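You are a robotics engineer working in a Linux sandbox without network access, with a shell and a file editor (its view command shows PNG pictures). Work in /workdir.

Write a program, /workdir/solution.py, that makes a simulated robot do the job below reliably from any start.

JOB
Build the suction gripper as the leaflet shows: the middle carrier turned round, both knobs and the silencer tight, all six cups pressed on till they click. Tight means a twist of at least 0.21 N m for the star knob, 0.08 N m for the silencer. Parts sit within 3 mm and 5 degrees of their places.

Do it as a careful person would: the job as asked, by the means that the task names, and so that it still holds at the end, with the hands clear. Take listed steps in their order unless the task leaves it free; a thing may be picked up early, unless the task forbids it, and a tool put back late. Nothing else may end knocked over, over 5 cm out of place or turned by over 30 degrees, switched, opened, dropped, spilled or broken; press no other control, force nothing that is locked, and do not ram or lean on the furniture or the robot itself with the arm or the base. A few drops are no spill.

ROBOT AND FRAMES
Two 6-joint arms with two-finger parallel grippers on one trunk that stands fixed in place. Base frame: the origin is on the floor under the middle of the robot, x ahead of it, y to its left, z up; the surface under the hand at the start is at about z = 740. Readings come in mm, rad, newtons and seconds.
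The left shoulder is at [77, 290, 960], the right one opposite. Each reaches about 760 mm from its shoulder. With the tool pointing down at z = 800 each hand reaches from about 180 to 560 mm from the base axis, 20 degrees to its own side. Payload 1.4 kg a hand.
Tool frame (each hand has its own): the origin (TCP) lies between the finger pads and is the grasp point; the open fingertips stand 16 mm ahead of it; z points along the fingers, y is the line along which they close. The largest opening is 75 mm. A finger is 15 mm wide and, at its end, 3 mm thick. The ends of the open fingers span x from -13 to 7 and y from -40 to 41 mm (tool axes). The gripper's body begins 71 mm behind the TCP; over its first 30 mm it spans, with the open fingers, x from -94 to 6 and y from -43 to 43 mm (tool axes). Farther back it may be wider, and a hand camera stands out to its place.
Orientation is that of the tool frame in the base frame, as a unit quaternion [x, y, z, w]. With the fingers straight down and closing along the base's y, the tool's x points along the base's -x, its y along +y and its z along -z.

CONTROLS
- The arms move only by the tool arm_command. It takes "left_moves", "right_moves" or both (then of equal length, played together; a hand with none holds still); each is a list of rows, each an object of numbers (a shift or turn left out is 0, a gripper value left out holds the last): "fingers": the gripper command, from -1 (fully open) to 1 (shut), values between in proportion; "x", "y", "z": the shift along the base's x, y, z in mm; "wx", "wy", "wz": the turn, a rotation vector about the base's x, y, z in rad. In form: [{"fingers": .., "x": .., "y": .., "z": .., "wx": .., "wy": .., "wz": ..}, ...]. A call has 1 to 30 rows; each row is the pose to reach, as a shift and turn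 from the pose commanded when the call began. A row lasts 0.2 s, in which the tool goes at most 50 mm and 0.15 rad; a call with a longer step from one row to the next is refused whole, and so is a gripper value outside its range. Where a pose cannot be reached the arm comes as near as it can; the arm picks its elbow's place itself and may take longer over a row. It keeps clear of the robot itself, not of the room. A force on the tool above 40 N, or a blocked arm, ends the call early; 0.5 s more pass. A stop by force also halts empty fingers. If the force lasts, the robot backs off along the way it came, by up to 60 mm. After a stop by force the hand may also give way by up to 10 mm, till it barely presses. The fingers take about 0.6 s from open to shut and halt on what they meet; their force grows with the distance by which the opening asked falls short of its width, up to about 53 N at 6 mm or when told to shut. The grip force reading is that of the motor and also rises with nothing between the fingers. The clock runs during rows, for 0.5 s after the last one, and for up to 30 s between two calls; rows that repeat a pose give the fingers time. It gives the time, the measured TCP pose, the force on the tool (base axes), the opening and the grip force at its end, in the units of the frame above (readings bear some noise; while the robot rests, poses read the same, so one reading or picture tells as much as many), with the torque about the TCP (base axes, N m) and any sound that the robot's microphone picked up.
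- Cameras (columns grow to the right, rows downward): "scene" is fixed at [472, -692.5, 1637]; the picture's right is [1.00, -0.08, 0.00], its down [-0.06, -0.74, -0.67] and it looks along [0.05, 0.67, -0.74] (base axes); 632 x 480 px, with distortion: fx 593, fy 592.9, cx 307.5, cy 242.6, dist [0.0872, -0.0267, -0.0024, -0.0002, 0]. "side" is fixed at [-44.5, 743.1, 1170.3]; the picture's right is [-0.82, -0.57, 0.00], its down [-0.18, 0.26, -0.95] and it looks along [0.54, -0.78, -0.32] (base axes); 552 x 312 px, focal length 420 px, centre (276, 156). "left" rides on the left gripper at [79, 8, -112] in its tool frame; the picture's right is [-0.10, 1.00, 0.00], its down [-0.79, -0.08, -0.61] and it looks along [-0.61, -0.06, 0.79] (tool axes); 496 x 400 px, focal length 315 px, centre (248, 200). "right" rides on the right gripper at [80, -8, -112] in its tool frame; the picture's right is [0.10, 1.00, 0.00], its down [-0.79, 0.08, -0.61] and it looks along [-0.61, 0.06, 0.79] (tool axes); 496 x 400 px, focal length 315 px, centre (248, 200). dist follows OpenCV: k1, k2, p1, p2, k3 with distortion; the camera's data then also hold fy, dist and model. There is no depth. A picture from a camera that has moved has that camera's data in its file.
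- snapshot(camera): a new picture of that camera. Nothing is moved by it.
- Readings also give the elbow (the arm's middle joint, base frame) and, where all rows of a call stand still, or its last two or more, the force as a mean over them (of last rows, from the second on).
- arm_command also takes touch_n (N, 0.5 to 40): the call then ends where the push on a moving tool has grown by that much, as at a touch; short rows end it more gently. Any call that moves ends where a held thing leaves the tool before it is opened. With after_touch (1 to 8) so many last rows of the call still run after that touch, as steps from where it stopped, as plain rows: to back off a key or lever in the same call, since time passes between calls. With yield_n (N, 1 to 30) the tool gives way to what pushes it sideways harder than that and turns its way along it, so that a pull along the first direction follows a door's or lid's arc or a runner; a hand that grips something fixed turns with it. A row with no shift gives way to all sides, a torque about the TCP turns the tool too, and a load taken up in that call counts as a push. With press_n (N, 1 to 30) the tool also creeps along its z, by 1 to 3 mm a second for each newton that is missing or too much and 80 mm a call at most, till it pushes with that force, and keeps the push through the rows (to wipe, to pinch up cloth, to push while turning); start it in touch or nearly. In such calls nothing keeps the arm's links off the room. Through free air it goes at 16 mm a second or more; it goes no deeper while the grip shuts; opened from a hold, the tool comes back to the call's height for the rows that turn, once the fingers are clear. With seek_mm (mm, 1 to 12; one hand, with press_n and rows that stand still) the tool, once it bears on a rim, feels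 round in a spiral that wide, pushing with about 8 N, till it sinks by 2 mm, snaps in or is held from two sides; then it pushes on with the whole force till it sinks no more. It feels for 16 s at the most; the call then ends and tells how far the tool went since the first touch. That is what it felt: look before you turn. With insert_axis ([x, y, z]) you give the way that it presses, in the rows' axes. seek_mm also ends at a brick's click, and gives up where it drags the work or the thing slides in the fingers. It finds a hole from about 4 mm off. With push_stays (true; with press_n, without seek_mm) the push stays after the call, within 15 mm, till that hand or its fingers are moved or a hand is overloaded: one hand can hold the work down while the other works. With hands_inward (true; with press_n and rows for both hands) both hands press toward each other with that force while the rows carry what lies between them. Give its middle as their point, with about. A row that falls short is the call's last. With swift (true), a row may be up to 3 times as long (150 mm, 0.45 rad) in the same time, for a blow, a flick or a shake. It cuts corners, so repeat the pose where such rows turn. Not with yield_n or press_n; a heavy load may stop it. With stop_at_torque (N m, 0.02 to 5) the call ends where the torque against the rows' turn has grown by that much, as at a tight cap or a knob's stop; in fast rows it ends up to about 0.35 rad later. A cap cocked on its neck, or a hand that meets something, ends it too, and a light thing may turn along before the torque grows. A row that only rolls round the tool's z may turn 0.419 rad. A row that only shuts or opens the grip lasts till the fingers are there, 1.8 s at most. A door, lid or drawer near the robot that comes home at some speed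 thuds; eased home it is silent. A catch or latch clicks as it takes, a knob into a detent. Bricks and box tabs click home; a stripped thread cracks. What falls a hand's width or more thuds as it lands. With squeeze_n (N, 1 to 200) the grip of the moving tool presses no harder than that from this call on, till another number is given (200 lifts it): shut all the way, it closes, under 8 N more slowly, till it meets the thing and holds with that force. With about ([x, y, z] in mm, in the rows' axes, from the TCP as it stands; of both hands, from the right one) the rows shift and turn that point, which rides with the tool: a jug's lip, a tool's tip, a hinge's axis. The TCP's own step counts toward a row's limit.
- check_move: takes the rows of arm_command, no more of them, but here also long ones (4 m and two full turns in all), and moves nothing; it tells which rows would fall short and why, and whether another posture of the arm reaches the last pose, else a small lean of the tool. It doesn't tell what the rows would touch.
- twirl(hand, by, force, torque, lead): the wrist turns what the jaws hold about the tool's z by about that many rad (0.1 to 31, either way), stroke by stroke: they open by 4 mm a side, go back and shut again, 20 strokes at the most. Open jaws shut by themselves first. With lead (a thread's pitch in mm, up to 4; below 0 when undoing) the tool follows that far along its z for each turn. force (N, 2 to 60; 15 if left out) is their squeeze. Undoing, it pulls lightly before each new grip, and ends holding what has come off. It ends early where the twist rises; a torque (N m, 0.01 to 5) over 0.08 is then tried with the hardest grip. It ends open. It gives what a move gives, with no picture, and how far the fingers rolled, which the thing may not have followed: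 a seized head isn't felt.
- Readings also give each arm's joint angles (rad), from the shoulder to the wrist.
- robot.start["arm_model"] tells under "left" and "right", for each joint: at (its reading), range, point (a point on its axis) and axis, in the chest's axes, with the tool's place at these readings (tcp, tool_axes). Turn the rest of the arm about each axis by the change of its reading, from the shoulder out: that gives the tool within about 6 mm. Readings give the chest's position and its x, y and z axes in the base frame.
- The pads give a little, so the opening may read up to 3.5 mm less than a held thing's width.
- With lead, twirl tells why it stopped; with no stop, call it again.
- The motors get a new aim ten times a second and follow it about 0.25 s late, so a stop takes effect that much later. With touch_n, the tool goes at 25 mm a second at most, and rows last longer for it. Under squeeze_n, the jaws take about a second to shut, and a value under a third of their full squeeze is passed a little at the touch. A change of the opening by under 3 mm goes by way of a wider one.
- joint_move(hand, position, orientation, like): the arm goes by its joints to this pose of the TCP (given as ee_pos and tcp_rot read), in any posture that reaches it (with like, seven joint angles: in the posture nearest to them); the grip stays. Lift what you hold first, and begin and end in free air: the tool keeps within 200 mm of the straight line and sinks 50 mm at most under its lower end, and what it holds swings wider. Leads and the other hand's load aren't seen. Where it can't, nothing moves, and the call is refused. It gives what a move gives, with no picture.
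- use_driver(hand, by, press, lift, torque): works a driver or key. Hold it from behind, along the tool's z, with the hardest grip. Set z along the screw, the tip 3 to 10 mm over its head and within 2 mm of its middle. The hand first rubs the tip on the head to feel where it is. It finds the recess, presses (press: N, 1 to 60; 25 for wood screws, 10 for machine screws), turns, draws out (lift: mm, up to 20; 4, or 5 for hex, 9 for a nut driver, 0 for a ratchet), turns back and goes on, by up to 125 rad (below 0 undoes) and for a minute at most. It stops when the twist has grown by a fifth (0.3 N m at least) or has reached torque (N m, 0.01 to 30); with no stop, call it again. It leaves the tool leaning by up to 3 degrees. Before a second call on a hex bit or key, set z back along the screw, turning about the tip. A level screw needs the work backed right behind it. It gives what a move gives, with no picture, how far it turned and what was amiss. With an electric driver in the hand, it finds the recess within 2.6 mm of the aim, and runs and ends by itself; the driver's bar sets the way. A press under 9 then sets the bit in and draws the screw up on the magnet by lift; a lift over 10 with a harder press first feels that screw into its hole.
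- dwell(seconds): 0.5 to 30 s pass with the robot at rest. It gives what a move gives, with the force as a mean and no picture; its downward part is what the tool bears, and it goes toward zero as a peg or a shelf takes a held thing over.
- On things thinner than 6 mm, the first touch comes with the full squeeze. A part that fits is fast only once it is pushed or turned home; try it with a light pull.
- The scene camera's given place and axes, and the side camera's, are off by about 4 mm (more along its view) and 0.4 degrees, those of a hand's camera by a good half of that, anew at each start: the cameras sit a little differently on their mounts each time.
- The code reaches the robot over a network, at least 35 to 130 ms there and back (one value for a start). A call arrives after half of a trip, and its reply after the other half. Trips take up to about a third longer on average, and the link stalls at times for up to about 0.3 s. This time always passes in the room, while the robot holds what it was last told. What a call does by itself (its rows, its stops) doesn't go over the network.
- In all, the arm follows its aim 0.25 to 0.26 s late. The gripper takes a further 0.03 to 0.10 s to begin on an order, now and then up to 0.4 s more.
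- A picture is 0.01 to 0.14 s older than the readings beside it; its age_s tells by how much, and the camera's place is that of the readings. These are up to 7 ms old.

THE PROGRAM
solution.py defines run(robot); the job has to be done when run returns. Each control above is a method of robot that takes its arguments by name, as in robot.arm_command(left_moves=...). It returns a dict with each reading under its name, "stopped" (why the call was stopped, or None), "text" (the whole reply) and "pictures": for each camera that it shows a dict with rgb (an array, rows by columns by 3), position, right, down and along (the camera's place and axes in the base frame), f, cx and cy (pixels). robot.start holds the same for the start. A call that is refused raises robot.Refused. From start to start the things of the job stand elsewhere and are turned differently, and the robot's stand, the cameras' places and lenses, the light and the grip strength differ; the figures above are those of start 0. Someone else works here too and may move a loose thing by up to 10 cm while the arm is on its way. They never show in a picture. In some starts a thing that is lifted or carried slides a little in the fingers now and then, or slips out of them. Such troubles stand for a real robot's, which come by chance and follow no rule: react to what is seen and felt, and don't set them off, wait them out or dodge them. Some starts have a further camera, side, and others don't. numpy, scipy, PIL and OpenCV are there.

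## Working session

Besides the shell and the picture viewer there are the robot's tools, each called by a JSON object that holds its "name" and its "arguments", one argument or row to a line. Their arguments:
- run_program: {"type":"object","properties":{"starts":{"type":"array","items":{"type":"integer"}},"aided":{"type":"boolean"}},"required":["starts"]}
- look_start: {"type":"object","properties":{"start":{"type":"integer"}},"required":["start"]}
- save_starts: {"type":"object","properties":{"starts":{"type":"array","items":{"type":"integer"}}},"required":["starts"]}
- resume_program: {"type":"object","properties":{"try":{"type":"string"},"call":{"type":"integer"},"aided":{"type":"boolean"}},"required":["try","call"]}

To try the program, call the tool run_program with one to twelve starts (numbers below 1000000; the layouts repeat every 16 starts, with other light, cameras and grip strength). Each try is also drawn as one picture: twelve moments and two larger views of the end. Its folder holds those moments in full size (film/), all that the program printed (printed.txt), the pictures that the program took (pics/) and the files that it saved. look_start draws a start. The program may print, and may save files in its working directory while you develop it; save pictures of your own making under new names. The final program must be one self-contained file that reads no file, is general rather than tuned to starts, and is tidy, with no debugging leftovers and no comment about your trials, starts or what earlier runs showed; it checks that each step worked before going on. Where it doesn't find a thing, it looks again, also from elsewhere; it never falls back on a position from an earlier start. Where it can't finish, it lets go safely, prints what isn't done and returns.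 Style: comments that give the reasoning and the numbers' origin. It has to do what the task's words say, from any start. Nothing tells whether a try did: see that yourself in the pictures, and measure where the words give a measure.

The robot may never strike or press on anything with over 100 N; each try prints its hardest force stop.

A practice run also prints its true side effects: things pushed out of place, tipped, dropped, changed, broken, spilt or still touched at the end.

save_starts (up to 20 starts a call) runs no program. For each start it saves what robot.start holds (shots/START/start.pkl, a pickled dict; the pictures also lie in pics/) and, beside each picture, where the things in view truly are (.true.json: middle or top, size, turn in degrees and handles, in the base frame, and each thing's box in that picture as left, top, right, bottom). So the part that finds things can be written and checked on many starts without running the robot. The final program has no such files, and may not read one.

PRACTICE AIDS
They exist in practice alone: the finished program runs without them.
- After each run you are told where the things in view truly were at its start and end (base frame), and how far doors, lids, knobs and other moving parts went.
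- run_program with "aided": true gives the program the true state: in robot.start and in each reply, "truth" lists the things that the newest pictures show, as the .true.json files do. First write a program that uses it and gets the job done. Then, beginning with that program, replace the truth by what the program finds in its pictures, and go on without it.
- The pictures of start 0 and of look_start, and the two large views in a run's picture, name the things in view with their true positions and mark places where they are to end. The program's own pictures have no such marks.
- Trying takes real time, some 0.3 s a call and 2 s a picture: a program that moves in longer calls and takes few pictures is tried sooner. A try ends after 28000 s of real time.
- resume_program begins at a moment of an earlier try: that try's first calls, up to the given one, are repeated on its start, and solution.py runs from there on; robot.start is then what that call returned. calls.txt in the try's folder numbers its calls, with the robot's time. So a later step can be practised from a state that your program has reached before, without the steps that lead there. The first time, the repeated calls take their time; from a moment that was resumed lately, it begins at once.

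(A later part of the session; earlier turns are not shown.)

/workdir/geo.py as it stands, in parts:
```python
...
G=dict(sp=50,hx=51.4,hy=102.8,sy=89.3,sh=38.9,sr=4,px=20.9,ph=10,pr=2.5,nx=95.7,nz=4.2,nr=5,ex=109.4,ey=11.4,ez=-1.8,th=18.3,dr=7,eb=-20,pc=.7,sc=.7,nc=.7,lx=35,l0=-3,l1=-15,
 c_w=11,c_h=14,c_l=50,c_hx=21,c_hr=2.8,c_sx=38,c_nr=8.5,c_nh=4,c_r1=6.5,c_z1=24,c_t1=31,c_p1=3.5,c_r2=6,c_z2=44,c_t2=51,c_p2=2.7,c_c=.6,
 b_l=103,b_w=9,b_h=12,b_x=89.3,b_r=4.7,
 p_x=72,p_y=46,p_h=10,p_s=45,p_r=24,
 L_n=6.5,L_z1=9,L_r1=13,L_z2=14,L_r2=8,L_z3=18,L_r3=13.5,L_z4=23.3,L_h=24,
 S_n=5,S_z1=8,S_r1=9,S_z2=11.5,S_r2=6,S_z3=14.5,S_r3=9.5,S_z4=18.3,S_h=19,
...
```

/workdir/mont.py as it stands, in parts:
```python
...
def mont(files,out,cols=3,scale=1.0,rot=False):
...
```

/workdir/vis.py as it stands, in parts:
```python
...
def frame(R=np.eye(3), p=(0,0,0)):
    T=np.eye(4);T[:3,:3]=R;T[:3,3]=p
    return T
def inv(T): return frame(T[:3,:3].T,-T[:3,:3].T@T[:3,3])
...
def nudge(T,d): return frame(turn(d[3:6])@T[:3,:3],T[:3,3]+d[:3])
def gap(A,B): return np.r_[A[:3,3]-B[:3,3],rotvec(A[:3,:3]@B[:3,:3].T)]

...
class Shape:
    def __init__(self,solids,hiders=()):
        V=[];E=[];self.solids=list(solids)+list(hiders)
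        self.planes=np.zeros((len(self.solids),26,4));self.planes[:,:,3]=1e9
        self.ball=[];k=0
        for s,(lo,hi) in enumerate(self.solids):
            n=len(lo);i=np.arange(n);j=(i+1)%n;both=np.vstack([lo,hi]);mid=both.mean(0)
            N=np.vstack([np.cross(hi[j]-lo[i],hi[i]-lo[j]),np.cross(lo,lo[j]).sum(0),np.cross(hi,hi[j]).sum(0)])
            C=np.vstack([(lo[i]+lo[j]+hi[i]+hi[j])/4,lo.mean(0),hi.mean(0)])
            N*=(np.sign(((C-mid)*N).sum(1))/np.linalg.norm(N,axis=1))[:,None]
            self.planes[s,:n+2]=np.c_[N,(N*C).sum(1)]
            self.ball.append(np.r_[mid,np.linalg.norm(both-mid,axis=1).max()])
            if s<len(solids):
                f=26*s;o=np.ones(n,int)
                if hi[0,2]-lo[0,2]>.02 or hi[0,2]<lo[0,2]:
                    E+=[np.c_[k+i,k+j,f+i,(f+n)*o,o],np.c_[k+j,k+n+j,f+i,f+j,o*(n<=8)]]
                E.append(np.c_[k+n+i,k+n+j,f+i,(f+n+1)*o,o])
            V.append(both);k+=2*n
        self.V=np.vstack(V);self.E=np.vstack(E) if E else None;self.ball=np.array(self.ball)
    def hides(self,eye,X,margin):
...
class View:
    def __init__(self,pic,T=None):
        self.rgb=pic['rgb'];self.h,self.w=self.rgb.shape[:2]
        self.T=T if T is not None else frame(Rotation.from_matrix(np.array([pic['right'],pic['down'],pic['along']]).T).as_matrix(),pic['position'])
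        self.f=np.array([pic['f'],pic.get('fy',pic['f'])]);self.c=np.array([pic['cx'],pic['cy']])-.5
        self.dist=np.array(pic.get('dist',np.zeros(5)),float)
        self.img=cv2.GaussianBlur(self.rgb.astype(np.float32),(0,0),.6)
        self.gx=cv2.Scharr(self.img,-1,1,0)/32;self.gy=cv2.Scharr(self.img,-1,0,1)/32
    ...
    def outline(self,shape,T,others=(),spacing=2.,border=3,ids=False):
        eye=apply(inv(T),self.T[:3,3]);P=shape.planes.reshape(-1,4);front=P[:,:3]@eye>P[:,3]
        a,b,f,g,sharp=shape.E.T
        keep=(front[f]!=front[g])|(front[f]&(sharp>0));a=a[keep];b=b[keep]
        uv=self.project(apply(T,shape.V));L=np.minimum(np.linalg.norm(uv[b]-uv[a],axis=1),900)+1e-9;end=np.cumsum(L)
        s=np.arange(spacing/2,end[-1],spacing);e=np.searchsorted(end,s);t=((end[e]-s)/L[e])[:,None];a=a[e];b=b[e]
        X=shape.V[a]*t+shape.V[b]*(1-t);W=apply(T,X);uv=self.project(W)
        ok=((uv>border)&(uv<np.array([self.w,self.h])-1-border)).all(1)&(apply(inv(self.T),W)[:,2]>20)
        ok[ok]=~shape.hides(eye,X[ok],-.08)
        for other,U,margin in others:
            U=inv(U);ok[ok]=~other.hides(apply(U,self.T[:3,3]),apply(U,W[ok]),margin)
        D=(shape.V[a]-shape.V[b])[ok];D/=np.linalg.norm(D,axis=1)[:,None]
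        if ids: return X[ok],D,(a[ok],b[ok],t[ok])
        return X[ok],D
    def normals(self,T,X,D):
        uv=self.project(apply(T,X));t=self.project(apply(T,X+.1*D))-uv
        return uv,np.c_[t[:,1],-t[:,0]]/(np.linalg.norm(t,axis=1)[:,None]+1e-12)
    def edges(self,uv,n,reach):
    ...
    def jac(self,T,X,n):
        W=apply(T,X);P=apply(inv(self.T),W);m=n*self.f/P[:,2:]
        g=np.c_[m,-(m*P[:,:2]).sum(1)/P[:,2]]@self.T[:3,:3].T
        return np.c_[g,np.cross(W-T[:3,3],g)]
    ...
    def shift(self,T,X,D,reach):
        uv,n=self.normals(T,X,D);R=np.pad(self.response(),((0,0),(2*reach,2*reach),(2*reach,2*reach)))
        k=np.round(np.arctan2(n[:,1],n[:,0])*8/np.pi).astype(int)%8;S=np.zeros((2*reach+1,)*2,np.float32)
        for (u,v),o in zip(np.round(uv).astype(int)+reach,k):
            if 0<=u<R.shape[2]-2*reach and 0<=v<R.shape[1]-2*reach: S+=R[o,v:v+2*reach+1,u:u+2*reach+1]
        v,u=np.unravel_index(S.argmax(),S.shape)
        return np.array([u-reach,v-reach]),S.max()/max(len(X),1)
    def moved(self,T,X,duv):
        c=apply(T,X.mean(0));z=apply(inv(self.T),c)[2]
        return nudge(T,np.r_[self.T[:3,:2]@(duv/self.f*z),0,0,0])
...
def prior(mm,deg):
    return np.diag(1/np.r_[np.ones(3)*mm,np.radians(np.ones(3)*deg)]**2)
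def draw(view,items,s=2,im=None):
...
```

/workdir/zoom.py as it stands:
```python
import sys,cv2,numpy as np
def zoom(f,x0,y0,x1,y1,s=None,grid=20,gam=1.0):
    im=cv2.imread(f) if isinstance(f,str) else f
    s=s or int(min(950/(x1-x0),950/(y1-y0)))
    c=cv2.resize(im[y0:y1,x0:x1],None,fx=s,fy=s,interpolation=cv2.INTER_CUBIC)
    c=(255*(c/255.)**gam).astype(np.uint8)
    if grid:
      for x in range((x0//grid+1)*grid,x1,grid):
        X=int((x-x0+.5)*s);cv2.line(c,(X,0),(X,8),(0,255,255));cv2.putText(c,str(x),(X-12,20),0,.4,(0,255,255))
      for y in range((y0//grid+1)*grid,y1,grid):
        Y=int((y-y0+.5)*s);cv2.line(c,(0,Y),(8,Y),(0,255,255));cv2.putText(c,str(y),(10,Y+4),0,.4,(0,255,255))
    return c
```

```bash
cd /workdir; grep "^left" runs/004_start0/printed.txt | sed -n '2,12p;40,90p' | cut -c6-140
```

```text
t 5.7 cmd [330. 520. 860.] meas-cmd [-4.5 -1.8  4.2] dq [ -0.3 -16.5   9.3  13.6   5.  -10.1] F [-6.5, -5.4, -1.5] []
t 6.8 cmd [330. 520. 860.] meas-cmd [-4.2 -1.2  3.8] dq [ -2.3 -14.7   8.   12.2   2.4 -10.3] F [-3.4, -2.2, 0.2] []
t 8.3 cmd [330. 520. 860.] meas-cmd [-4.2 -0.5  3.3] dq [ -4.  -12.4   6.6  11.3   2.4 -10. ] F [-2.7, -3.2, 1.3] []
t 9.7 cmd [330. 520. 860.] meas-cmd [-4.1 -0.5  3.4] dq [ -3.8 -12.3   5.9  11.8   2.4  -9.8] F [-3.7, -1.9, 0.0] []
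t 11.2 cmd [330. 520. 860.] meas-cmd [-4.  -0.5  3.4] dq [ -3.7 -12.    5.5  12.    2.4  -9.6] F [-2.5, -3.1, -0.9] []
t 12.6 cmd [330. 520. 860.] meas-cmd [-3.9 -0.4  3.4] dq [ -3.7 -11.5   4.7  12.3   2.4  -9.7] F [-3.2, -1.9, -0.6] []
t 14.0 cmd [330. 520. 860.] meas-cmd [-3.8 -0.4  3.5] dq [ -2.8 -12.    5.   11.7   4.2  -8.7] F [-3.2, -3.2, 0.1] []
t 15.7 cmd [330. 520. 860.] meas-cmd [-3.7 -0.3  3.5] dq [ -2.8 -11.5   4.2  12.    4.2  -8.8] F [-3.7, -2.6, -1.0] []
t 17.9 cmd [350. 300. 950.] meas-cmd [ 3.8  4.1 -5.5] dq [-13.9  13.2   4.6 -21.8  -4.1 -15.9] F [3.9, 0.3, -0.7] []
t 20.3 cmd [478.7  61.7 889. ] meas-cmd [ 30.  -15.5  11. ] dq [  -1.7  -12.5  -19.8 -119.3    6.6    9. ] F [-13.3, 8.9, -4.2] []
t 22.8 cmd [489.8  17.1 906.3] meas-cmd [ 1.9 -1.  -0.6] dq [ -2.5  12.  -20.1   6.8  -4.    8.9] F [8.3, -7.6, 2.3] []
t 94.4 cmd [460.4  11.5 893. ] meas-cmd [-0.1 -2.8  3.9] dq [  1.1 -10.1   4.5  -9.5 -12.2  -8.3] F [-5.9, 3.9, -1.6] []
t 96.1 cmd [480.  60. 900.] meas-cmd [-2.2  0.2 -7.1] dq [ 3.4 19.4 -8.1 12.3  6.9  9.8] F [5.5, -3.6, -0.3] []
t 96.8 cmd [477.6  55.8 900. ] meas-cmd [-0.9  2.3 -7.5] dq [ -2.2  21.8 -10.7  14.    4.5   6.6] F [5.6, -4.1, 0.9] []
t 97.6 cmd [475.1  51.6 900. ] meas-cmd [-0.7  2.5 -7.6] dq [ -2.1  22.3 -11.2  14.3   6.3   8.1] F [-1.8, 0.8, -0.6] []
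t 98.4 cmd [472.6  47.5 900. ] meas-cmd [-0.2  2.7 -7.2] dq [ -3.9  22.1 -12.3  14.4   3.9   8.3] F [3.6, -2.0, -0.2] []
t 99.2 cmd [470.1  43.4 900. ] meas-cmd [-0.8  2.1 -7.6] dq [ -1.9  23.9 -14.1  16.6   5.4   9.8] F [-2.5, 3.3, -1.9] []
t 99.9 cmd [467.5  39.3 900. ] meas-cmd [-0.2  2.5 -7.1] dq [ -3.   22.4 -13.2  14.9   5.4   8.3] F [3.7, -1.8, -0.2] []
t 100.7 cmd [464.9  35.2 900. ] meas-cmd [ 0.1  2.4 -7.2] dq [ -2.5  24.4 -16.3  16.3   6.8   6.3] F [2.2, -2.1, -0.3] []
t 101.5 cmd [467.5  39.3 900. ] meas-cmd [-1.7  0.1 -6.9] dq [  3.3  22.6 -14.4  15.9   5.8   4.2] F [4.4, -3.0, 0.0] []
t 102.3 cmd [470.1  43.4 900. ] meas-cmd [-2.3  0.  -6.7] dq [ 3.9 18.1 -7.2 11.1  4.8  3.2] F [3.8, -3.3, -1.9] []
t 103.0 cmd [472.6  47.5 900. ] meas-cmd [-3.  -0.4 -7.1] dq [ 4.9 16.  -2.   7.8  3.3  2.8] F [0.3, 0.4, -1.2] []
t 103.8 cmd [475.1  51.6 900. ] meas-cmd [-3.4 -1.  -7.1] dq [ 6.6 16.1 -2.2  8.1  3.8  2.4] F [-3.2, 0.8, -1.9] []
t 104.6 cmd [477.6  55.8 900. ] meas-cmd [-3.3 -0.9 -6.8] dq [ 6.3 16.5 -4.1 10.   4.   2.4] F [0.4, -0.7, -0.7] []
t 105.3 cmd [480.  60. 900.] meas-cmd [-3.  -1.1 -6.6] dq [ 5.9 15.5 -2.9  7.7  3.   2.5] F [6.5, -3.2, 1.4] []
t 106.1 cmd [482.4  64.2 900. ] meas-cmd [-3.3 -1.3 -6.7] dq [ 6.7 15.3 -2.3  7.7  3.3  1.6] F [5.2, -4.3, 0.5] []
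t 106.9 cmd [484.7  68.5 900. ] meas-cmd [-3.2 -0.7 -6.8] dq [ 5.5 14.4 -0.4  7.   3.2  0.7] F [3.2, -3.0, -0.7] []
t 107.7 cmd [480.  60. 900.] meas-cmd [-1.5  2.  -6.7] dq [-1.  15.  -1.8  7.6  4.   3.8] F [8.0, -4.1, 1.1] []
t 108.5 cmd [480.5  59.7 904.6] meas-cmd [-1.1  2.1 -9.1] dq [-2.2 20.1 -1.2  4.7  1.9  2.4] F [6.4, -3.6, 0.2] []
t 109.3 cmd [481.   59.4 909.3] meas-cmd [-1.1  2.  -9.4] dq [-2.1 19.5  0.8  2.6  1.8  4.1] F [5.2, -3.1, 0.4] []
t 110.0 cmd [481.4  59.2 913.9] meas-cmd [-0.6  2.4 -9.7] dq [-3.4 23.9 -5.8  8.2  1.5  2.3] F [-0.3, 1.0, -0.8] []
t 110.8 cmd [481.8  59.  918.6] meas-cmd [-1.   1.8 -8.3] dq [-1.7 19.8 -4.3  8.   2.3  3.1] F [4.3, -1.2, -0.2] []
t 111.6 cmd [482.1  58.8 923.3] meas-cmd [-0.5  2.8 -9.6] dq [-3.1 21.6 -2.7  6.7  4.8  2.6] F [2.6, -1.7, -0.8] []
t 112.3 cmd [482.4  58.6 927.9] meas-cmd [  0.1   3.2 -10.3] dq [-5.1 26.3 -8.  10.4  2.7  2.8] F [6.4, -4.6, -1.3] []
t 113.3 cmd [482.1  58.8 923.3] meas-cmd [ 0.4  1.9 -4.8] dq [-3.2 13.5 -6.2  6.7  2.4  2.3] F [-7.5, 3.9, -2.8] []
t 114.1 cmd [481.8  59.  918.6] meas-cmd [ 0.3  1.2 -0.3] dq [-1.1  3.8 -6.   6.9  5.1  3.8] F [-5.0, 2.9, -1.8] []
t 114.9 cmd [481.4  59.2 913.9] meas-cmd [0.8 1.2 4.1] dq [-2.3 -6.8 -3.6  4.5  2.4  1.2] F [-5.7, 3.3, -0.9] []
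t 115.7 cmd [481.   59.4 909.3] meas-cmd [1.1 0.7 5.6] dq [ -1.2  -5.8 -11.4  10.4   3.9   2.6] F [-6.1, 4.1, -1.8] []
t 116.4 cmd [480.5  59.7 904.6] meas-cmd [1.5 0.2 8.3] dq [ -0.8 -15.3  -4.3   2.8   4.    3. ] F [-5.1, 4.1, 0.0] []
t 117.2 cmd [480.  60. 900.] meas-cmd [1.4 0.4 6.7] dq [ -2.1 -11.7  -4.8   3.7   0.8   3. ] F [-3.5, 2.1, -1.1] []
t 117.9 cmd [479.5  60.3 895.4] meas-cmd [ 1.5 -0.   8.6] dq [ -0.9 -14.1  -8.    6.7   2.6   2.6] F [0.0, 0.7, 0.6] []
t 118.7 cmd [478.9  60.6 890.7] meas-cmd [0.9 0.8 4.5] dq [-1.9 -7.2 -4.6  5.4  2.   2.7] F [-7.0, 4.2, -1.4] []
t 119.7 cmd [480.  60. 900.] meas-cmd [ 0.3  1.2 -3.1] dq [-2.5 11.7 -9.2  8.4  0.9  4.1] F [5.6, -2.3, 0.9] []
t 120.4 cmd [477.7  61.3 897.1] meas-cmd [ 2.  -0.7 -0.8] dq [  0.7  12.6 -18.5   8.4   5.    2.7] F [2.4, -1.7, 1.3] []
t 121.3 cmd [475.4  62.6 894.2] meas-cmd [ 2.  -0.4 -1.1] dq [ -0.6  14.4 -20.5  10.7   2.5   2.5] F [3.3, -2.4, 1.3] []
t 122.0 cmd [473.1  64.  891.4] meas-cmd [ 2.5 -0.8 -0.7] dq [ -0.6  13.1 -19.7   7.7   2.3   3.1] F [5.1, -2.4, 0.6] []
t 122.8 cmd [470.8  65.3 888.5] meas-cmd [ 1.4 -1.  -2.3] dq [  1.6  13.9 -14.7   5.3   4.3   3.4] F [1.7, 1.4, 0.4] []
t 123.5 cmd [468.4  66.7 885.7] meas-cmd [ 0.6  0.2 -3.8] dq [-0.9 13.3 -8.1  3.4  0.8  2.6] F [0.8, -0.8, -0.3] []
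t 124.3 cmd [466.   68.1 883. ] meas-cmd [ 1.3 -0.5 -2.8] dq [  0.2  13.6 -12.5   4.6   2.9   3.6] F [4.1, -2.5, -0.6] []
t 125.2 cmd [468.4  66.7 885.7] meas-cmd [ 0.5 -0.2 -3.1] dq [  0.6  14.1 -12.4   7.7   3.1   3.8] F [8.8, -6.0, 0.6] []
t 125.9 cmd [470.8  65.3 888.5] meas-cmd [-2.2  1.2 -6.2] dq [ 0.9 13.1  0.5  5.8  3.2  4.1] F [2.6, -0.9, -1.1] []
t 126.7 cmd [473.1  64.  891.4] meas-cmd [-3.5  2.5 -7.6] dq [-0.3 11.1  8.5  5.1  2.3  2.5] F [-1.5, 0.2, -0.6] []
t 127.5 cmd [475.4  62.6 894.2] meas-cmd [-3.4  2.3 -8.1] dq [-0.2 13.   7.   5.5  1.3  2.1] F [-3.5, 2.9, -2.2] []
t 128.3 cmd [477.7  61.3 897.1] meas-cmd [-1.5  0.9 -5.1] dq [ 0.7 10.   1.2  3.4  2.9  3.7] F [7.1, -3.6, -0.2] []
t 129.1 cmd [480.  60. 900.] meas-cmd [-1.7  0.4 -4.8] dq [1.6 9.2 1.5 3.1 2.8 4. ] F [2.5, -1.1, -0.5] []
t 129.9 cmd [482.2  58.7 902.9] meas-cmd [-2.1  1.5 -5.5] dq [0.2 9.1 3.8 4.5 2.4 2.4] F [-5.0, 3.1, -2.2] []
t 130.7 cmd [484.5  57.4 905.9] meas-cmd [-1.7  0.8 -4.4] dq [1.4 6.6 4.1 1.7 3.7 2.2] F [5.3, -2.1, 0.9] []
t 131.6 cmd [480.  60. 900.] meas-cmd [ 2.3 -1.3  0.7] dq [  0.9  11.  -21.2   9.2   3.8   4.2] F [1.0, -0.3, 0.7] []
t 132.3 cmd [477.9  61.2 899.6] meas-cmd [ 1.5 -0.1 -3. ] dq [-0.9 11.4 -7.7 -0.   2.3  3.6] F [-4.3, 2.4, -1.8] []
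t 133.1 cmd [475.8  62.4 899.2] meas-cmd [ 1.4 -1.2 -1.8] dq [  1.   11.4 -12.2   3.    1.8   4.2] F [4.8, -1.9, 0.4] []
t 133.8 cmd [473.7  63.6 898.9] meas-cmd [ 1.4 -0.8 -1.6] dq [ 0.7  9.  -8.9  0.8  2.5  2.1] F [-1.5, 0.6, -0.8] []
t 134.6 cmd [471.6  64.8 898.6] meas-cmd [ 2.9 -1.4 -1.3] dq [ -0.3   9.6 -10.4  -4.3   1.1   3.7] F [0.9, -0.9, 0.2] []
```

```bash
cd /workdir; cat > t2.py <<'EOF'
from geo import *
from zoom import zoom
import pickle,mont
np.set_printoptions(precision=4,suppress=True,linewidth=200)
for st in (0,1):
  LOG=[l for l in pickle.load(open(f'runs/004_start{st}/log.pkl','rb')) if l['kind']=='snap']
  for h in ('left','right'):
    S=[l for l in LOG if l['cam']==h]
    M=[inv(frame(Rotation.from_quat(l['o'][h+'_tcp_rot']).as_matrix(),l['o'][h+'_ee_pos']))@View(l['pic']).T for l in S]
    print(h,np.mean([m[:3,3] for m in M],0),np.std([m[:3,3] for m in M],0),Rotation.from_matrix([m[:3,:3] for m in M]).mean().as_matrix().T,[l['o'][h+'_gripper_width'] for l in S[:7]])
    if st==0 and h=='left':
        mont.mont([zoom(S[i]['pic']['rgb'][:,:,::-1].copy(),0,130,496,400,2,gam=.6) for i in (0,2,4,5)],'v/a.png',2)
EOF
python3 t2.py
```

```text
left [  79.7757    7.4507 -111.1363] [0.4826 0.3698 0.3944] [[-0.0957  0.9954 -0.0003]
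 [-0.787  -0.0758 -0.6122]
 [-0.6094 -0.0584  0.7907]] [75.2, 55.8, 38.0, 23.1, 11.0, 0.0, 75.1]
right [  79.4286   -7.7699 -111.7009] [0.2121 0.2378 0.3284] [[ 0.0992  0.9951 -0.0006]
 [-0.7872  0.0781 -0.6117]
 [-0.6086  0.0611  0.7911]] [75.1, 56.0, 37.9, 23.2, 11.0, 0.0, 74.9]
left [  79.4137    7.9948 -110.9662] [0.3064 0.2415 0.1727] [[-0.0969  0.9953 -0.0009]
 [-0.7871 -0.0772 -0.6119]
 [-0.6091 -0.0586  0.7909]] [75.1, 55.9, 38.3, 22.9, 11.3, 0.0, 74.5]
right [  79.5791   -7.7422 -111.6799] [0.1797 0.1429 0.2133] [[ 0.0983  0.9952 -0.0006]
 [-0.7866  0.0773 -0.6126]
 [-0.6096  0.0607  0.7904]] [75.1, 55.8, 38.2, 23.0, 11.1, 0.2, 75.0]
```

View /workdir/v/a.png

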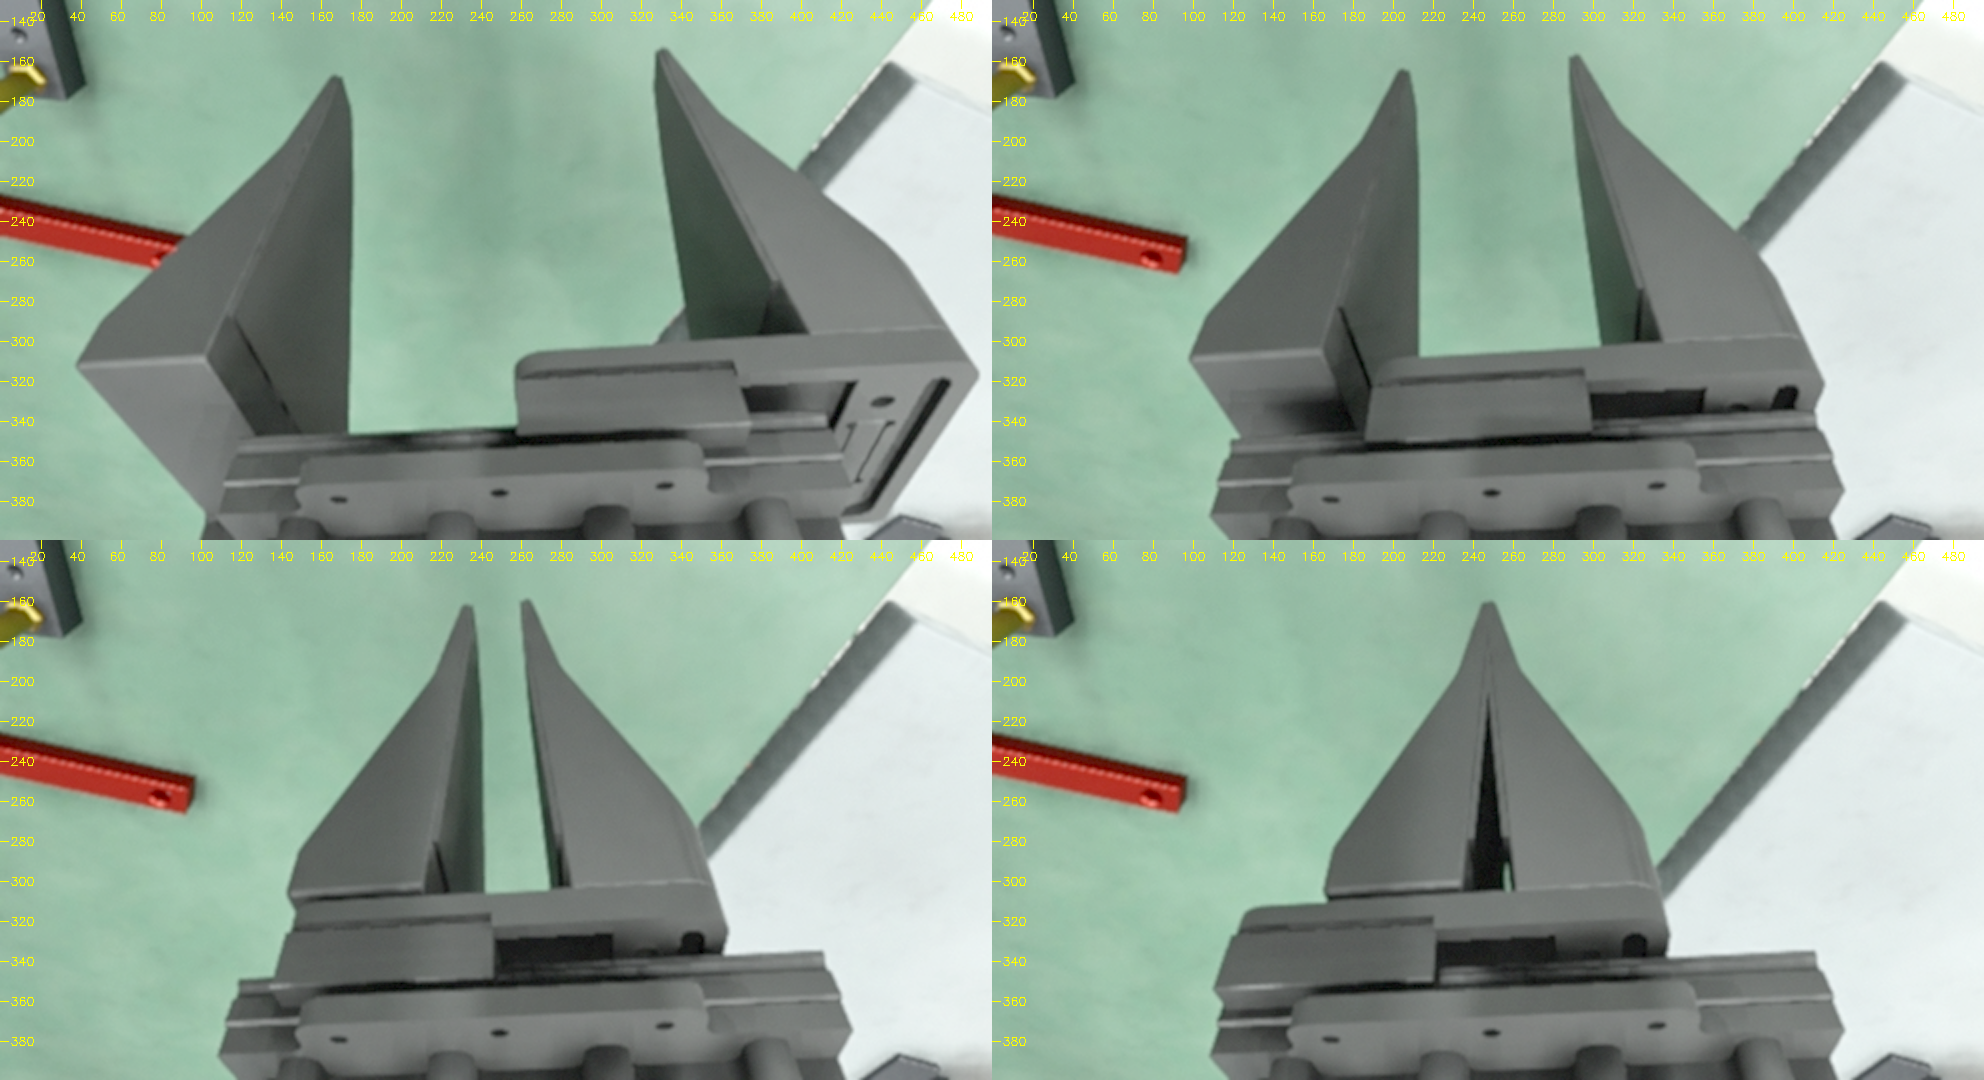

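```bash
cd /workdir; cat >> geo.py <<'EOF'
for k,v in dict(f_z0=16.4,f_a0=3.8,f_b0=-2,f_t0=2,f_z1=-2,f_a1=6,f_b1=-9,f_t1=7,f_z2=-52,f_a2=6,f_b2=-40,f_t2=26,f_i2=2).items(): G.setdefault(k,v)
def finger_rings(g,w,s):
    out=[]
    for k in '012':
        a,b,t,z=(g['f_'+n+k] for n in 'abtz');i=g['f_i2']*(k=='2')
        out.append(np.array([[a,s*(w/2+i),z],[a,s*(w/2+t),z],[b,s*(w/2+min(t,6)*1.),z],[b,s*(w/2+i*0),z]]))
    return out
def fingers(g,w):
    s=[]
    for sg in (-1,1):
        r=finger_rings(g,w,sg);s+=[(r[1],r[0]),(r[2],r[1])]
    return Shape(s)
def calib(g,keys,items,iters=6,reach=2.,sig=3.,verbose=True,bias=True,shared=None):
    """items: dict(view,make(g)->Shape,T,info,others[,group]); a group shares one pose increment."""
    groups={};[groups.setdefault(it.get('group',id(it)),len(groups)) for it in items]
    nk=len(keys);N=nk+1+6*len(groups);b=0
    for itn in range(iters):
        A=np.zeros((N,N));y=np.zeros(N);A[:nk,:nk]=np.eye(nk)/sig**2;A[nk,nk]=1 if bias else 1e9;cache={};seen=set();R=[]
        rc=reach*(2 if itn<iters//3 else 1)
        for it in items:
            mk=it['make']
            if id(mk) not in cache:
                S=mk(g);cache[id(mk)]=(S,[(mk({**g,k:g[k]+.01}).V-S.V)/.01 for k in keys])
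            S,dV=cache[id(mk)];v=it['view'];T=it['T']
            gi=groups[it.get('group',id(it))];sl=np.r_[np.arange(nk+1),nk+1+6*gi+np.arange(6)]
            if gi not in seen:
                seen.add(gi);k=sl[-6:];A[np.ix_(k,k)]+=it['info'];y[k]+=it['info']@gap(it.setdefault('T0',T),T)
            X,D,(a,c,t)=v.outline(S,T,it.get('others',()),ids=True)
            if len(X)<5: continue
            uv,n=v.normals(T,X,D);off,mag,pol=v.edges(uv,n,rc);J=v.jac(T,X,n)
            Jg=np.array([(((d[a]*t+d[c]*(1-t))@T[:3,:3].T)*J[:,:3]).sum(1) for d in dV]).T.reshape(len(X),nk)
            r=off-b*pol;w=mag/(mag+15)/(1+(r/(.3*rc))**2)/.6**2
            JJ=np.c_[Jg,pol,J];A[np.ix_(sl,sl)]+=JJ.T@(JJ*w[:,None]);y[sl]+=JJ.T@(w*r);R+=list(r[mag>10])
        d=np.linalg.solve(A,y)
        for i,k in enumerate(keys): g[k]=float(g[k]+d[i])
        b+=d[nk]
        for it in items: it['T']=nudge(it['T'],d[nk+1+6*groups[it.get('group',id(it))]:][:6])
    C=np.linalg.inv(A)
    if verbose: print('mad',np.median(np.abs(R)).round(3),'bias',round(b,3),' '.join(f'{k}={g[k]:.2f}({C[i,i]**.5:.2f})' for i,k in enumerate(keys)))
def save(g): json.dump(g,open('/workdir/geo.json','w'))
MOUNT={'left':frame(Rotation.from_matrix(np.array([[-0.0963,0.9953,-0.0006],[-0.787,-0.0765,-0.612],[-0.6092,-0.0585,0.7908]]).T).as_matrix(),[79.5,7.8,-111.4]),
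 'right':frame(Rotation.from_matrix(np.array([[0.0987,0.9951,-0.0006],[-0.7869,0.0777,-0.612],[-0.609,0.0609,0.7908]]).T).as_matrix(),[79.5,-7.8,-111.4])}
EOF
cat > t3.py <<'EOF'
from geo import *
import pickle,mont
np.set_printoptions(precision=3,suppress=True,linewidth=200)
items=[]
for st in (0,1,2):
  LOG=[l for l in pickle.load(open(f'runs/004_start{st}/log.pkl','rb')) if l['kind']=='snap']
  for h in ('left','right'):
    for l in [l for l in LOG if l['cam']==h][:5]:
        v=View(l['pic'],MOUNT[h]);v.h=275;w=l['o'][h+'_gripper_width']
        items.append(dict(view=v,make=lambda g,w=w:fingers(g,w),T=np.eye(4),info=prior(.5,.03),group=(st,h),w=w))
for k in range(0,30,5):
    it=items[k];X,D=it['view'].outline(fingers(G,it['w']),np.eye(4));X,D=X[X[:,2]>0],D[X[:,2]>0]
    d,s=it['view'].shift(np.eye(4),X,D,10);print(d,s)
    for j in range(5): items[k+j]['T']=it['view'].moved(np.eye(4),X,d);items[k+j]['T0']=np.eye(4)
keys=[k for k in G if k.startswith('f_') and k!='f_z2']
calib(G,keys,items,15,reach=3);calib(G,keys,items,10,reach=1.5)
for it in items[::5]: print(it['group'],gap(it['T'],np.eye(4)))
save(G)
mont.mont([draw(items[i]['view'],[(fingers(G,items[i]['w']),items[i]['T'],())])[280:600] for i in (0,3,25,28)],'v/a.png',2)
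EOF
python3 t3.py
```

```text
[0 5] 0.2578432
[-1 -7] 0.19690427
[-2 -3] 0.27699608
[4 1] 0.28851342
[-2  8] 0.30459896
[-2 -4] 0.19261195
mad 0.308 bias -0.158 f_z0=14.97(0.19) f_a0=5.54(0.21) f_b0=-2.81(1.41) f_t0=4.00(0.05) f_z1=14.36(0.18) f_a1=2.83(0.20) f_b1=-7.09(0.23) f_t1=-0.15(0.02) f_a2=6.75(0.21) f_b2=-52.39(0.34) f_t2=22.98(0.07) f_i2=3.02(0.02)
mad 0.264 bias -0.181 f_z0=14.83(0.20) f_a0=5.52(0.21) f_b0=-2.98(1.81) f_t0=4.05(0.07) f_z1=14.37(0.19) f_a1=2.46(0.21) f_b1=-6.88(0.24) f_t1=-0.12(0.02) f_a2=6.83(0.21) f_b2=-52.90(0.37) f_t2=22.95(0.07) f_i2=3.04(0.02)
(0, 'left') [-2.876  0.519  3.412 -0.001  0.     0.   ]
(0, 'right') [ 4.442 -0.87  -3.706 -0.001 -0.    -0.001]
(1, 'left') [ 0.235 -0.415  2.391  0.     0.     0.   ]
(1, 'right') [-0.686  1.59   0.451 -0.001 -0.     0.   ]
(2, 'left') [-2.988 -0.849 -1.645 -0.001 -0.     0.001]
(2, 'right') [ 1.872 -0.584 -1.565 -0.001 -0.     0.001]
```

View /workdir/v/a.png

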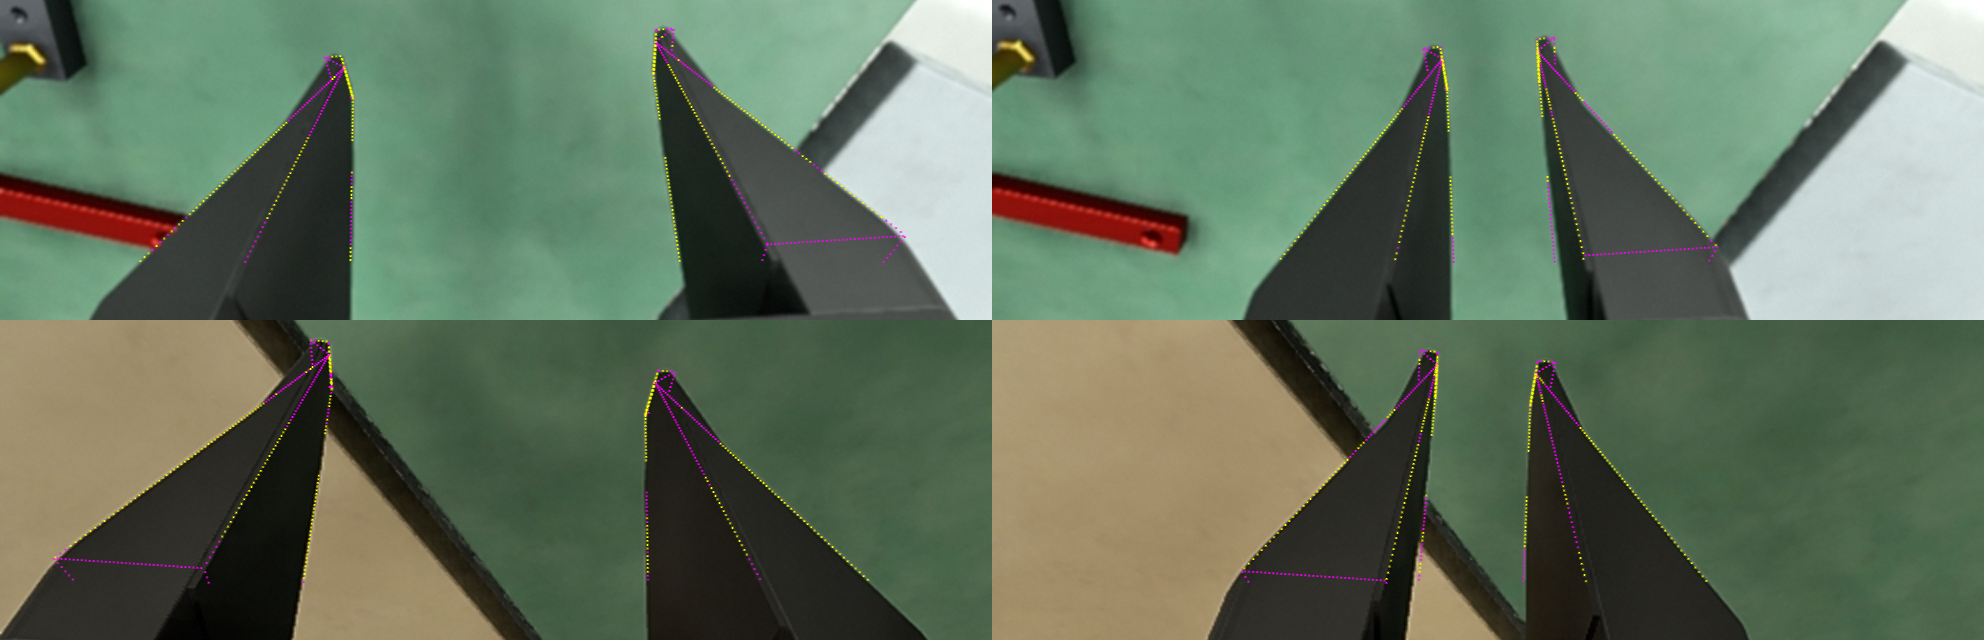

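```bash
cd /workdir; rm geo.json; python3 - <<'EOF'
s=open('geo.py').read()
a=s.index("for k,v in dict(f_z0");b=s.index("def fingers(")
s=s[:a]+'''for k,v in dict(f_z0=15.5,f_a0=4.5,f_b0=-6.5,f_t0=3,f_z1=-4,f_a1=5,f_b1=-19,f_t1=6.7,f_z2=-52,f_a2=6.8,f_b2=-52,f_t2=23,f_i2=3,f_i1=.6,f_i0=0,f_j0=0,f_j1=0,f_j2=0).items(): G.setdefault(k,v)
def finger_rings(g,w,s):
    out=[]
    for k in '012':
        a,b,t,z,i,j=(g['f_'+n+k] for n in 'abtzij')
        out.append(np.array([[a,s*(w/2+i),z],[a,s*(w/2+t),z],[b,s*(w/2+t),z],[b,s*(w/2+j),z]]))
    return out
'''+s[b:]
open('geo.py','w').write(s)
EOF
sed -i 's/calib(G,keys,items,15,reach=3)/calib(G,[],items,6,reach=2);calib(G,keys,items,12,reach=1.5,sig=.3)/; s/prior(.5,.03)/prior(1.5,.1)/' t3.py; python3 t3.py
```

```text
[1 5] 0.3609234
[ 3 -5] 0.27632385
[-1 -3] 0.46176553
[3 2] 0.46145177
[-1  8] 0.5062854
[ 1 -2] 0.2538738
mad 0.523 bias 0.303 
mad 0.162 bias 0.421 f_z0=13.50(0.19) f_a0=6.10(0.15) f_b0=-4.63(0.20) f_t0=3.49(0.05) f_z1=-2.55(0.19) f_a1=6.33(0.15) f_b1=-19.37(0.17) f_t1=2.91(0.07) f_a2=6.76(0.15) f_b2=-59.53(0.28) f_t2=23.19(0.08) f_i2=2.99(0.03) f_i1=0.02(0.02) f_i0=0.26(0.04) f_j0=0.32(0.03) f_j1=0.42(0.03) f_j2=3.28(0.08)
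mad 0.173 bias 0.202 f_z0=14.98(0.31) f_a0=5.23(0.56) f_b0=-4.83(0.62) f_t0=3.81(0.07) f_z1=5.82(0.30) f_a1=5.30(0.55) f_b1=-14.31(0.59) f_t1=0.20(0.07) f_a2=5.81(0.55) f_b2=-65.59(0.95) f_t2=23.83(0.12) f_i2=3.11(0.03) f_i1=-0.26(0.03) f_i0=0.16(0.05) f_j0=0.22(0.04) f_j1=0.13(0.04) f_j2=3.15(0.11)
(0, 'left') [-2.914  0.531  3.625 -0.001  0.002  0.001]
(0, 'right') [ 4.572 -0.904 -4.042 -0.002 -0.001 -0.002]
(1, 'left') [ 0.349 -0.407  2.281  0.001  0.002  0.001]
(1, 'right') [-0.698  1.596  0.357 -0.001 -0.002  0.   ]
(2, 'left') [-2.989 -0.831 -1.715 -0.001 -0.001  0.002]
(2, 'right') [ 1.935 -0.595 -1.651 -0.002  0.     0.001]
```

View /workdir/v/a.png

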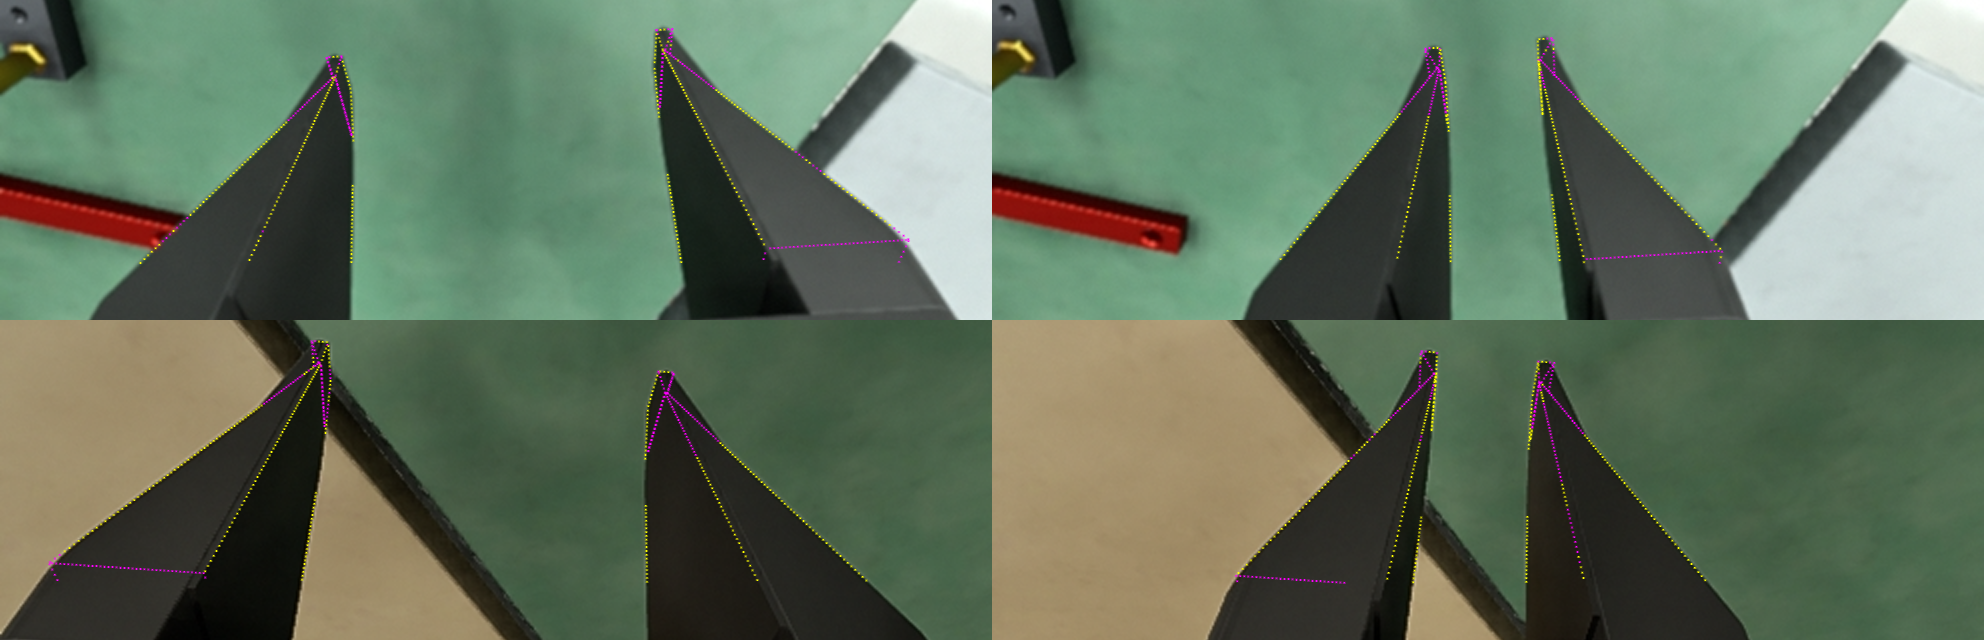

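```bash
cd /workdir; rm geo.json; python3 - <<'EOF'
s=open('vis.py').read()
s=s.replace("def __init__(self,solids,hiders=()):","def __init__(self,solids,hiders=(),wires=()):")
s=s.replace("        self.V=np.vstack(V);self.E=np.vstack(E) if E else None;self.ball=np.array(self.ball)","""        for wire in wires:
            i=k+np.arange(len(wire)-1);o=np.ones(len(i),int)
            E.append(np.c_[i,i+1,-o,-o,o]);V.append(np.array(wire,float));k+=len(wire)
        self.V=np.vstack(V);self.E=np.vstack(E) if E else None;self.ball=np.array(self.ball).reshape(-1,4)""")
s=s.replace("front=P[:,:3]@eye>P[:,3]","front=np.r_[P[:,:3]@eye>P[:,3],True]")
open('vis.py','w').write(s)
s=open('geo.py').read()
a=s.index("for k,v in dict(f_z0");b=s.index("def calib(")
s=s[:a]+'''FW=[(6.5,23,-52),(5.5,6,-6),(4.8,3,15),(4.8,.2,15.2),(-8,.2,13),(-45,2,-30)]
for i,p in enumerate(FW):
    for n,v in zip('xyz',p): G.setdefault(f'f_{n}{i}',v)
def fingers(g,w):
    P=np.array([[g[f'f_{n}{i}'] for n in 'xyz'] for i in range(len(FW))])
    return Shape([],wires=[(P+[0,w/2,0])*[1,s,1] for s in (-1,1)])
'''+s[b:]
open('geo.py','w').write(s)
EOF
sed -i "s/ and k!='f_z2'//; s/v.h=275/v.h=265/" t3.py; python3 t3.py
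```

```text
[4 0] 0.34712407
[ 2 -6] 0.31655252
[-1 -3] 0.47348645
[3 1] 0.4665394
[-1  8] 0.57306075
[ 0 -3] 0.35882074
mad 0.37 bias 0.857 
mad 0.143 bias -0.381 f_x0=5.82(0.15) f_y0=24.15(0.14) f_z0=-51.58(0.28) f_x1=5.73(0.14) f_y1=7.69(0.04) f_z1=-11.93(0.18) f_x2=5.58(0.16) f_y2=2.70(0.05) f_z2=16.16(0.21) f_x3=4.66(0.17) f_y3=-0.01(0.04) f_z3=16.10(0.21) f_x4=-7.31(0.19) f_y4=-0.34(0.03) f_z4=13.04(0.20) f_x5=-46.11(0.26) f_y5=1.39(0.05) f_z5=-29.05(0.27)
mad 0.146 bias -0.381 f_x0=5.78(0.56) f_y0=23.96(1.17) f_z0=-51.66(2.77) f_x1=5.70(0.56) f_y1=7.69(0.05) f_z1=-12.50(0.58) f_x2=5.54(0.56) f_y2=2.70(0.05) f_z2=15.62(0.61) f_x3=4.69(0.57) f_y3=-0.02(0.05) f_z3=15.42(0.61) f_x4=-7.12(0.59) f_y4=-0.34(0.03) f_z4=12.72(0.59) f_x5=-45.84(2.08) f_y5=1.36(0.11) f_z5=-29.31(2.25)
(0, 'left') [-2.913  0.537  3.77  -0.001  0.002  0.001]
(0, 'right') [ 4.506 -0.903 -3.867 -0.002 -0.001 -0.002]
(1, 'left') [ 0.304 -0.429  2.51   0.     0.002  0.001]
(1, 'right') [-0.753  1.601  0.539 -0.    -0.002  0.   ]
(2, 'left') [-3.069 -0.836 -1.478 -0.001 -0.002  0.002]
(2, 'right') [ 1.941 -0.569 -1.468 -0.002  0.002  0.001]
```

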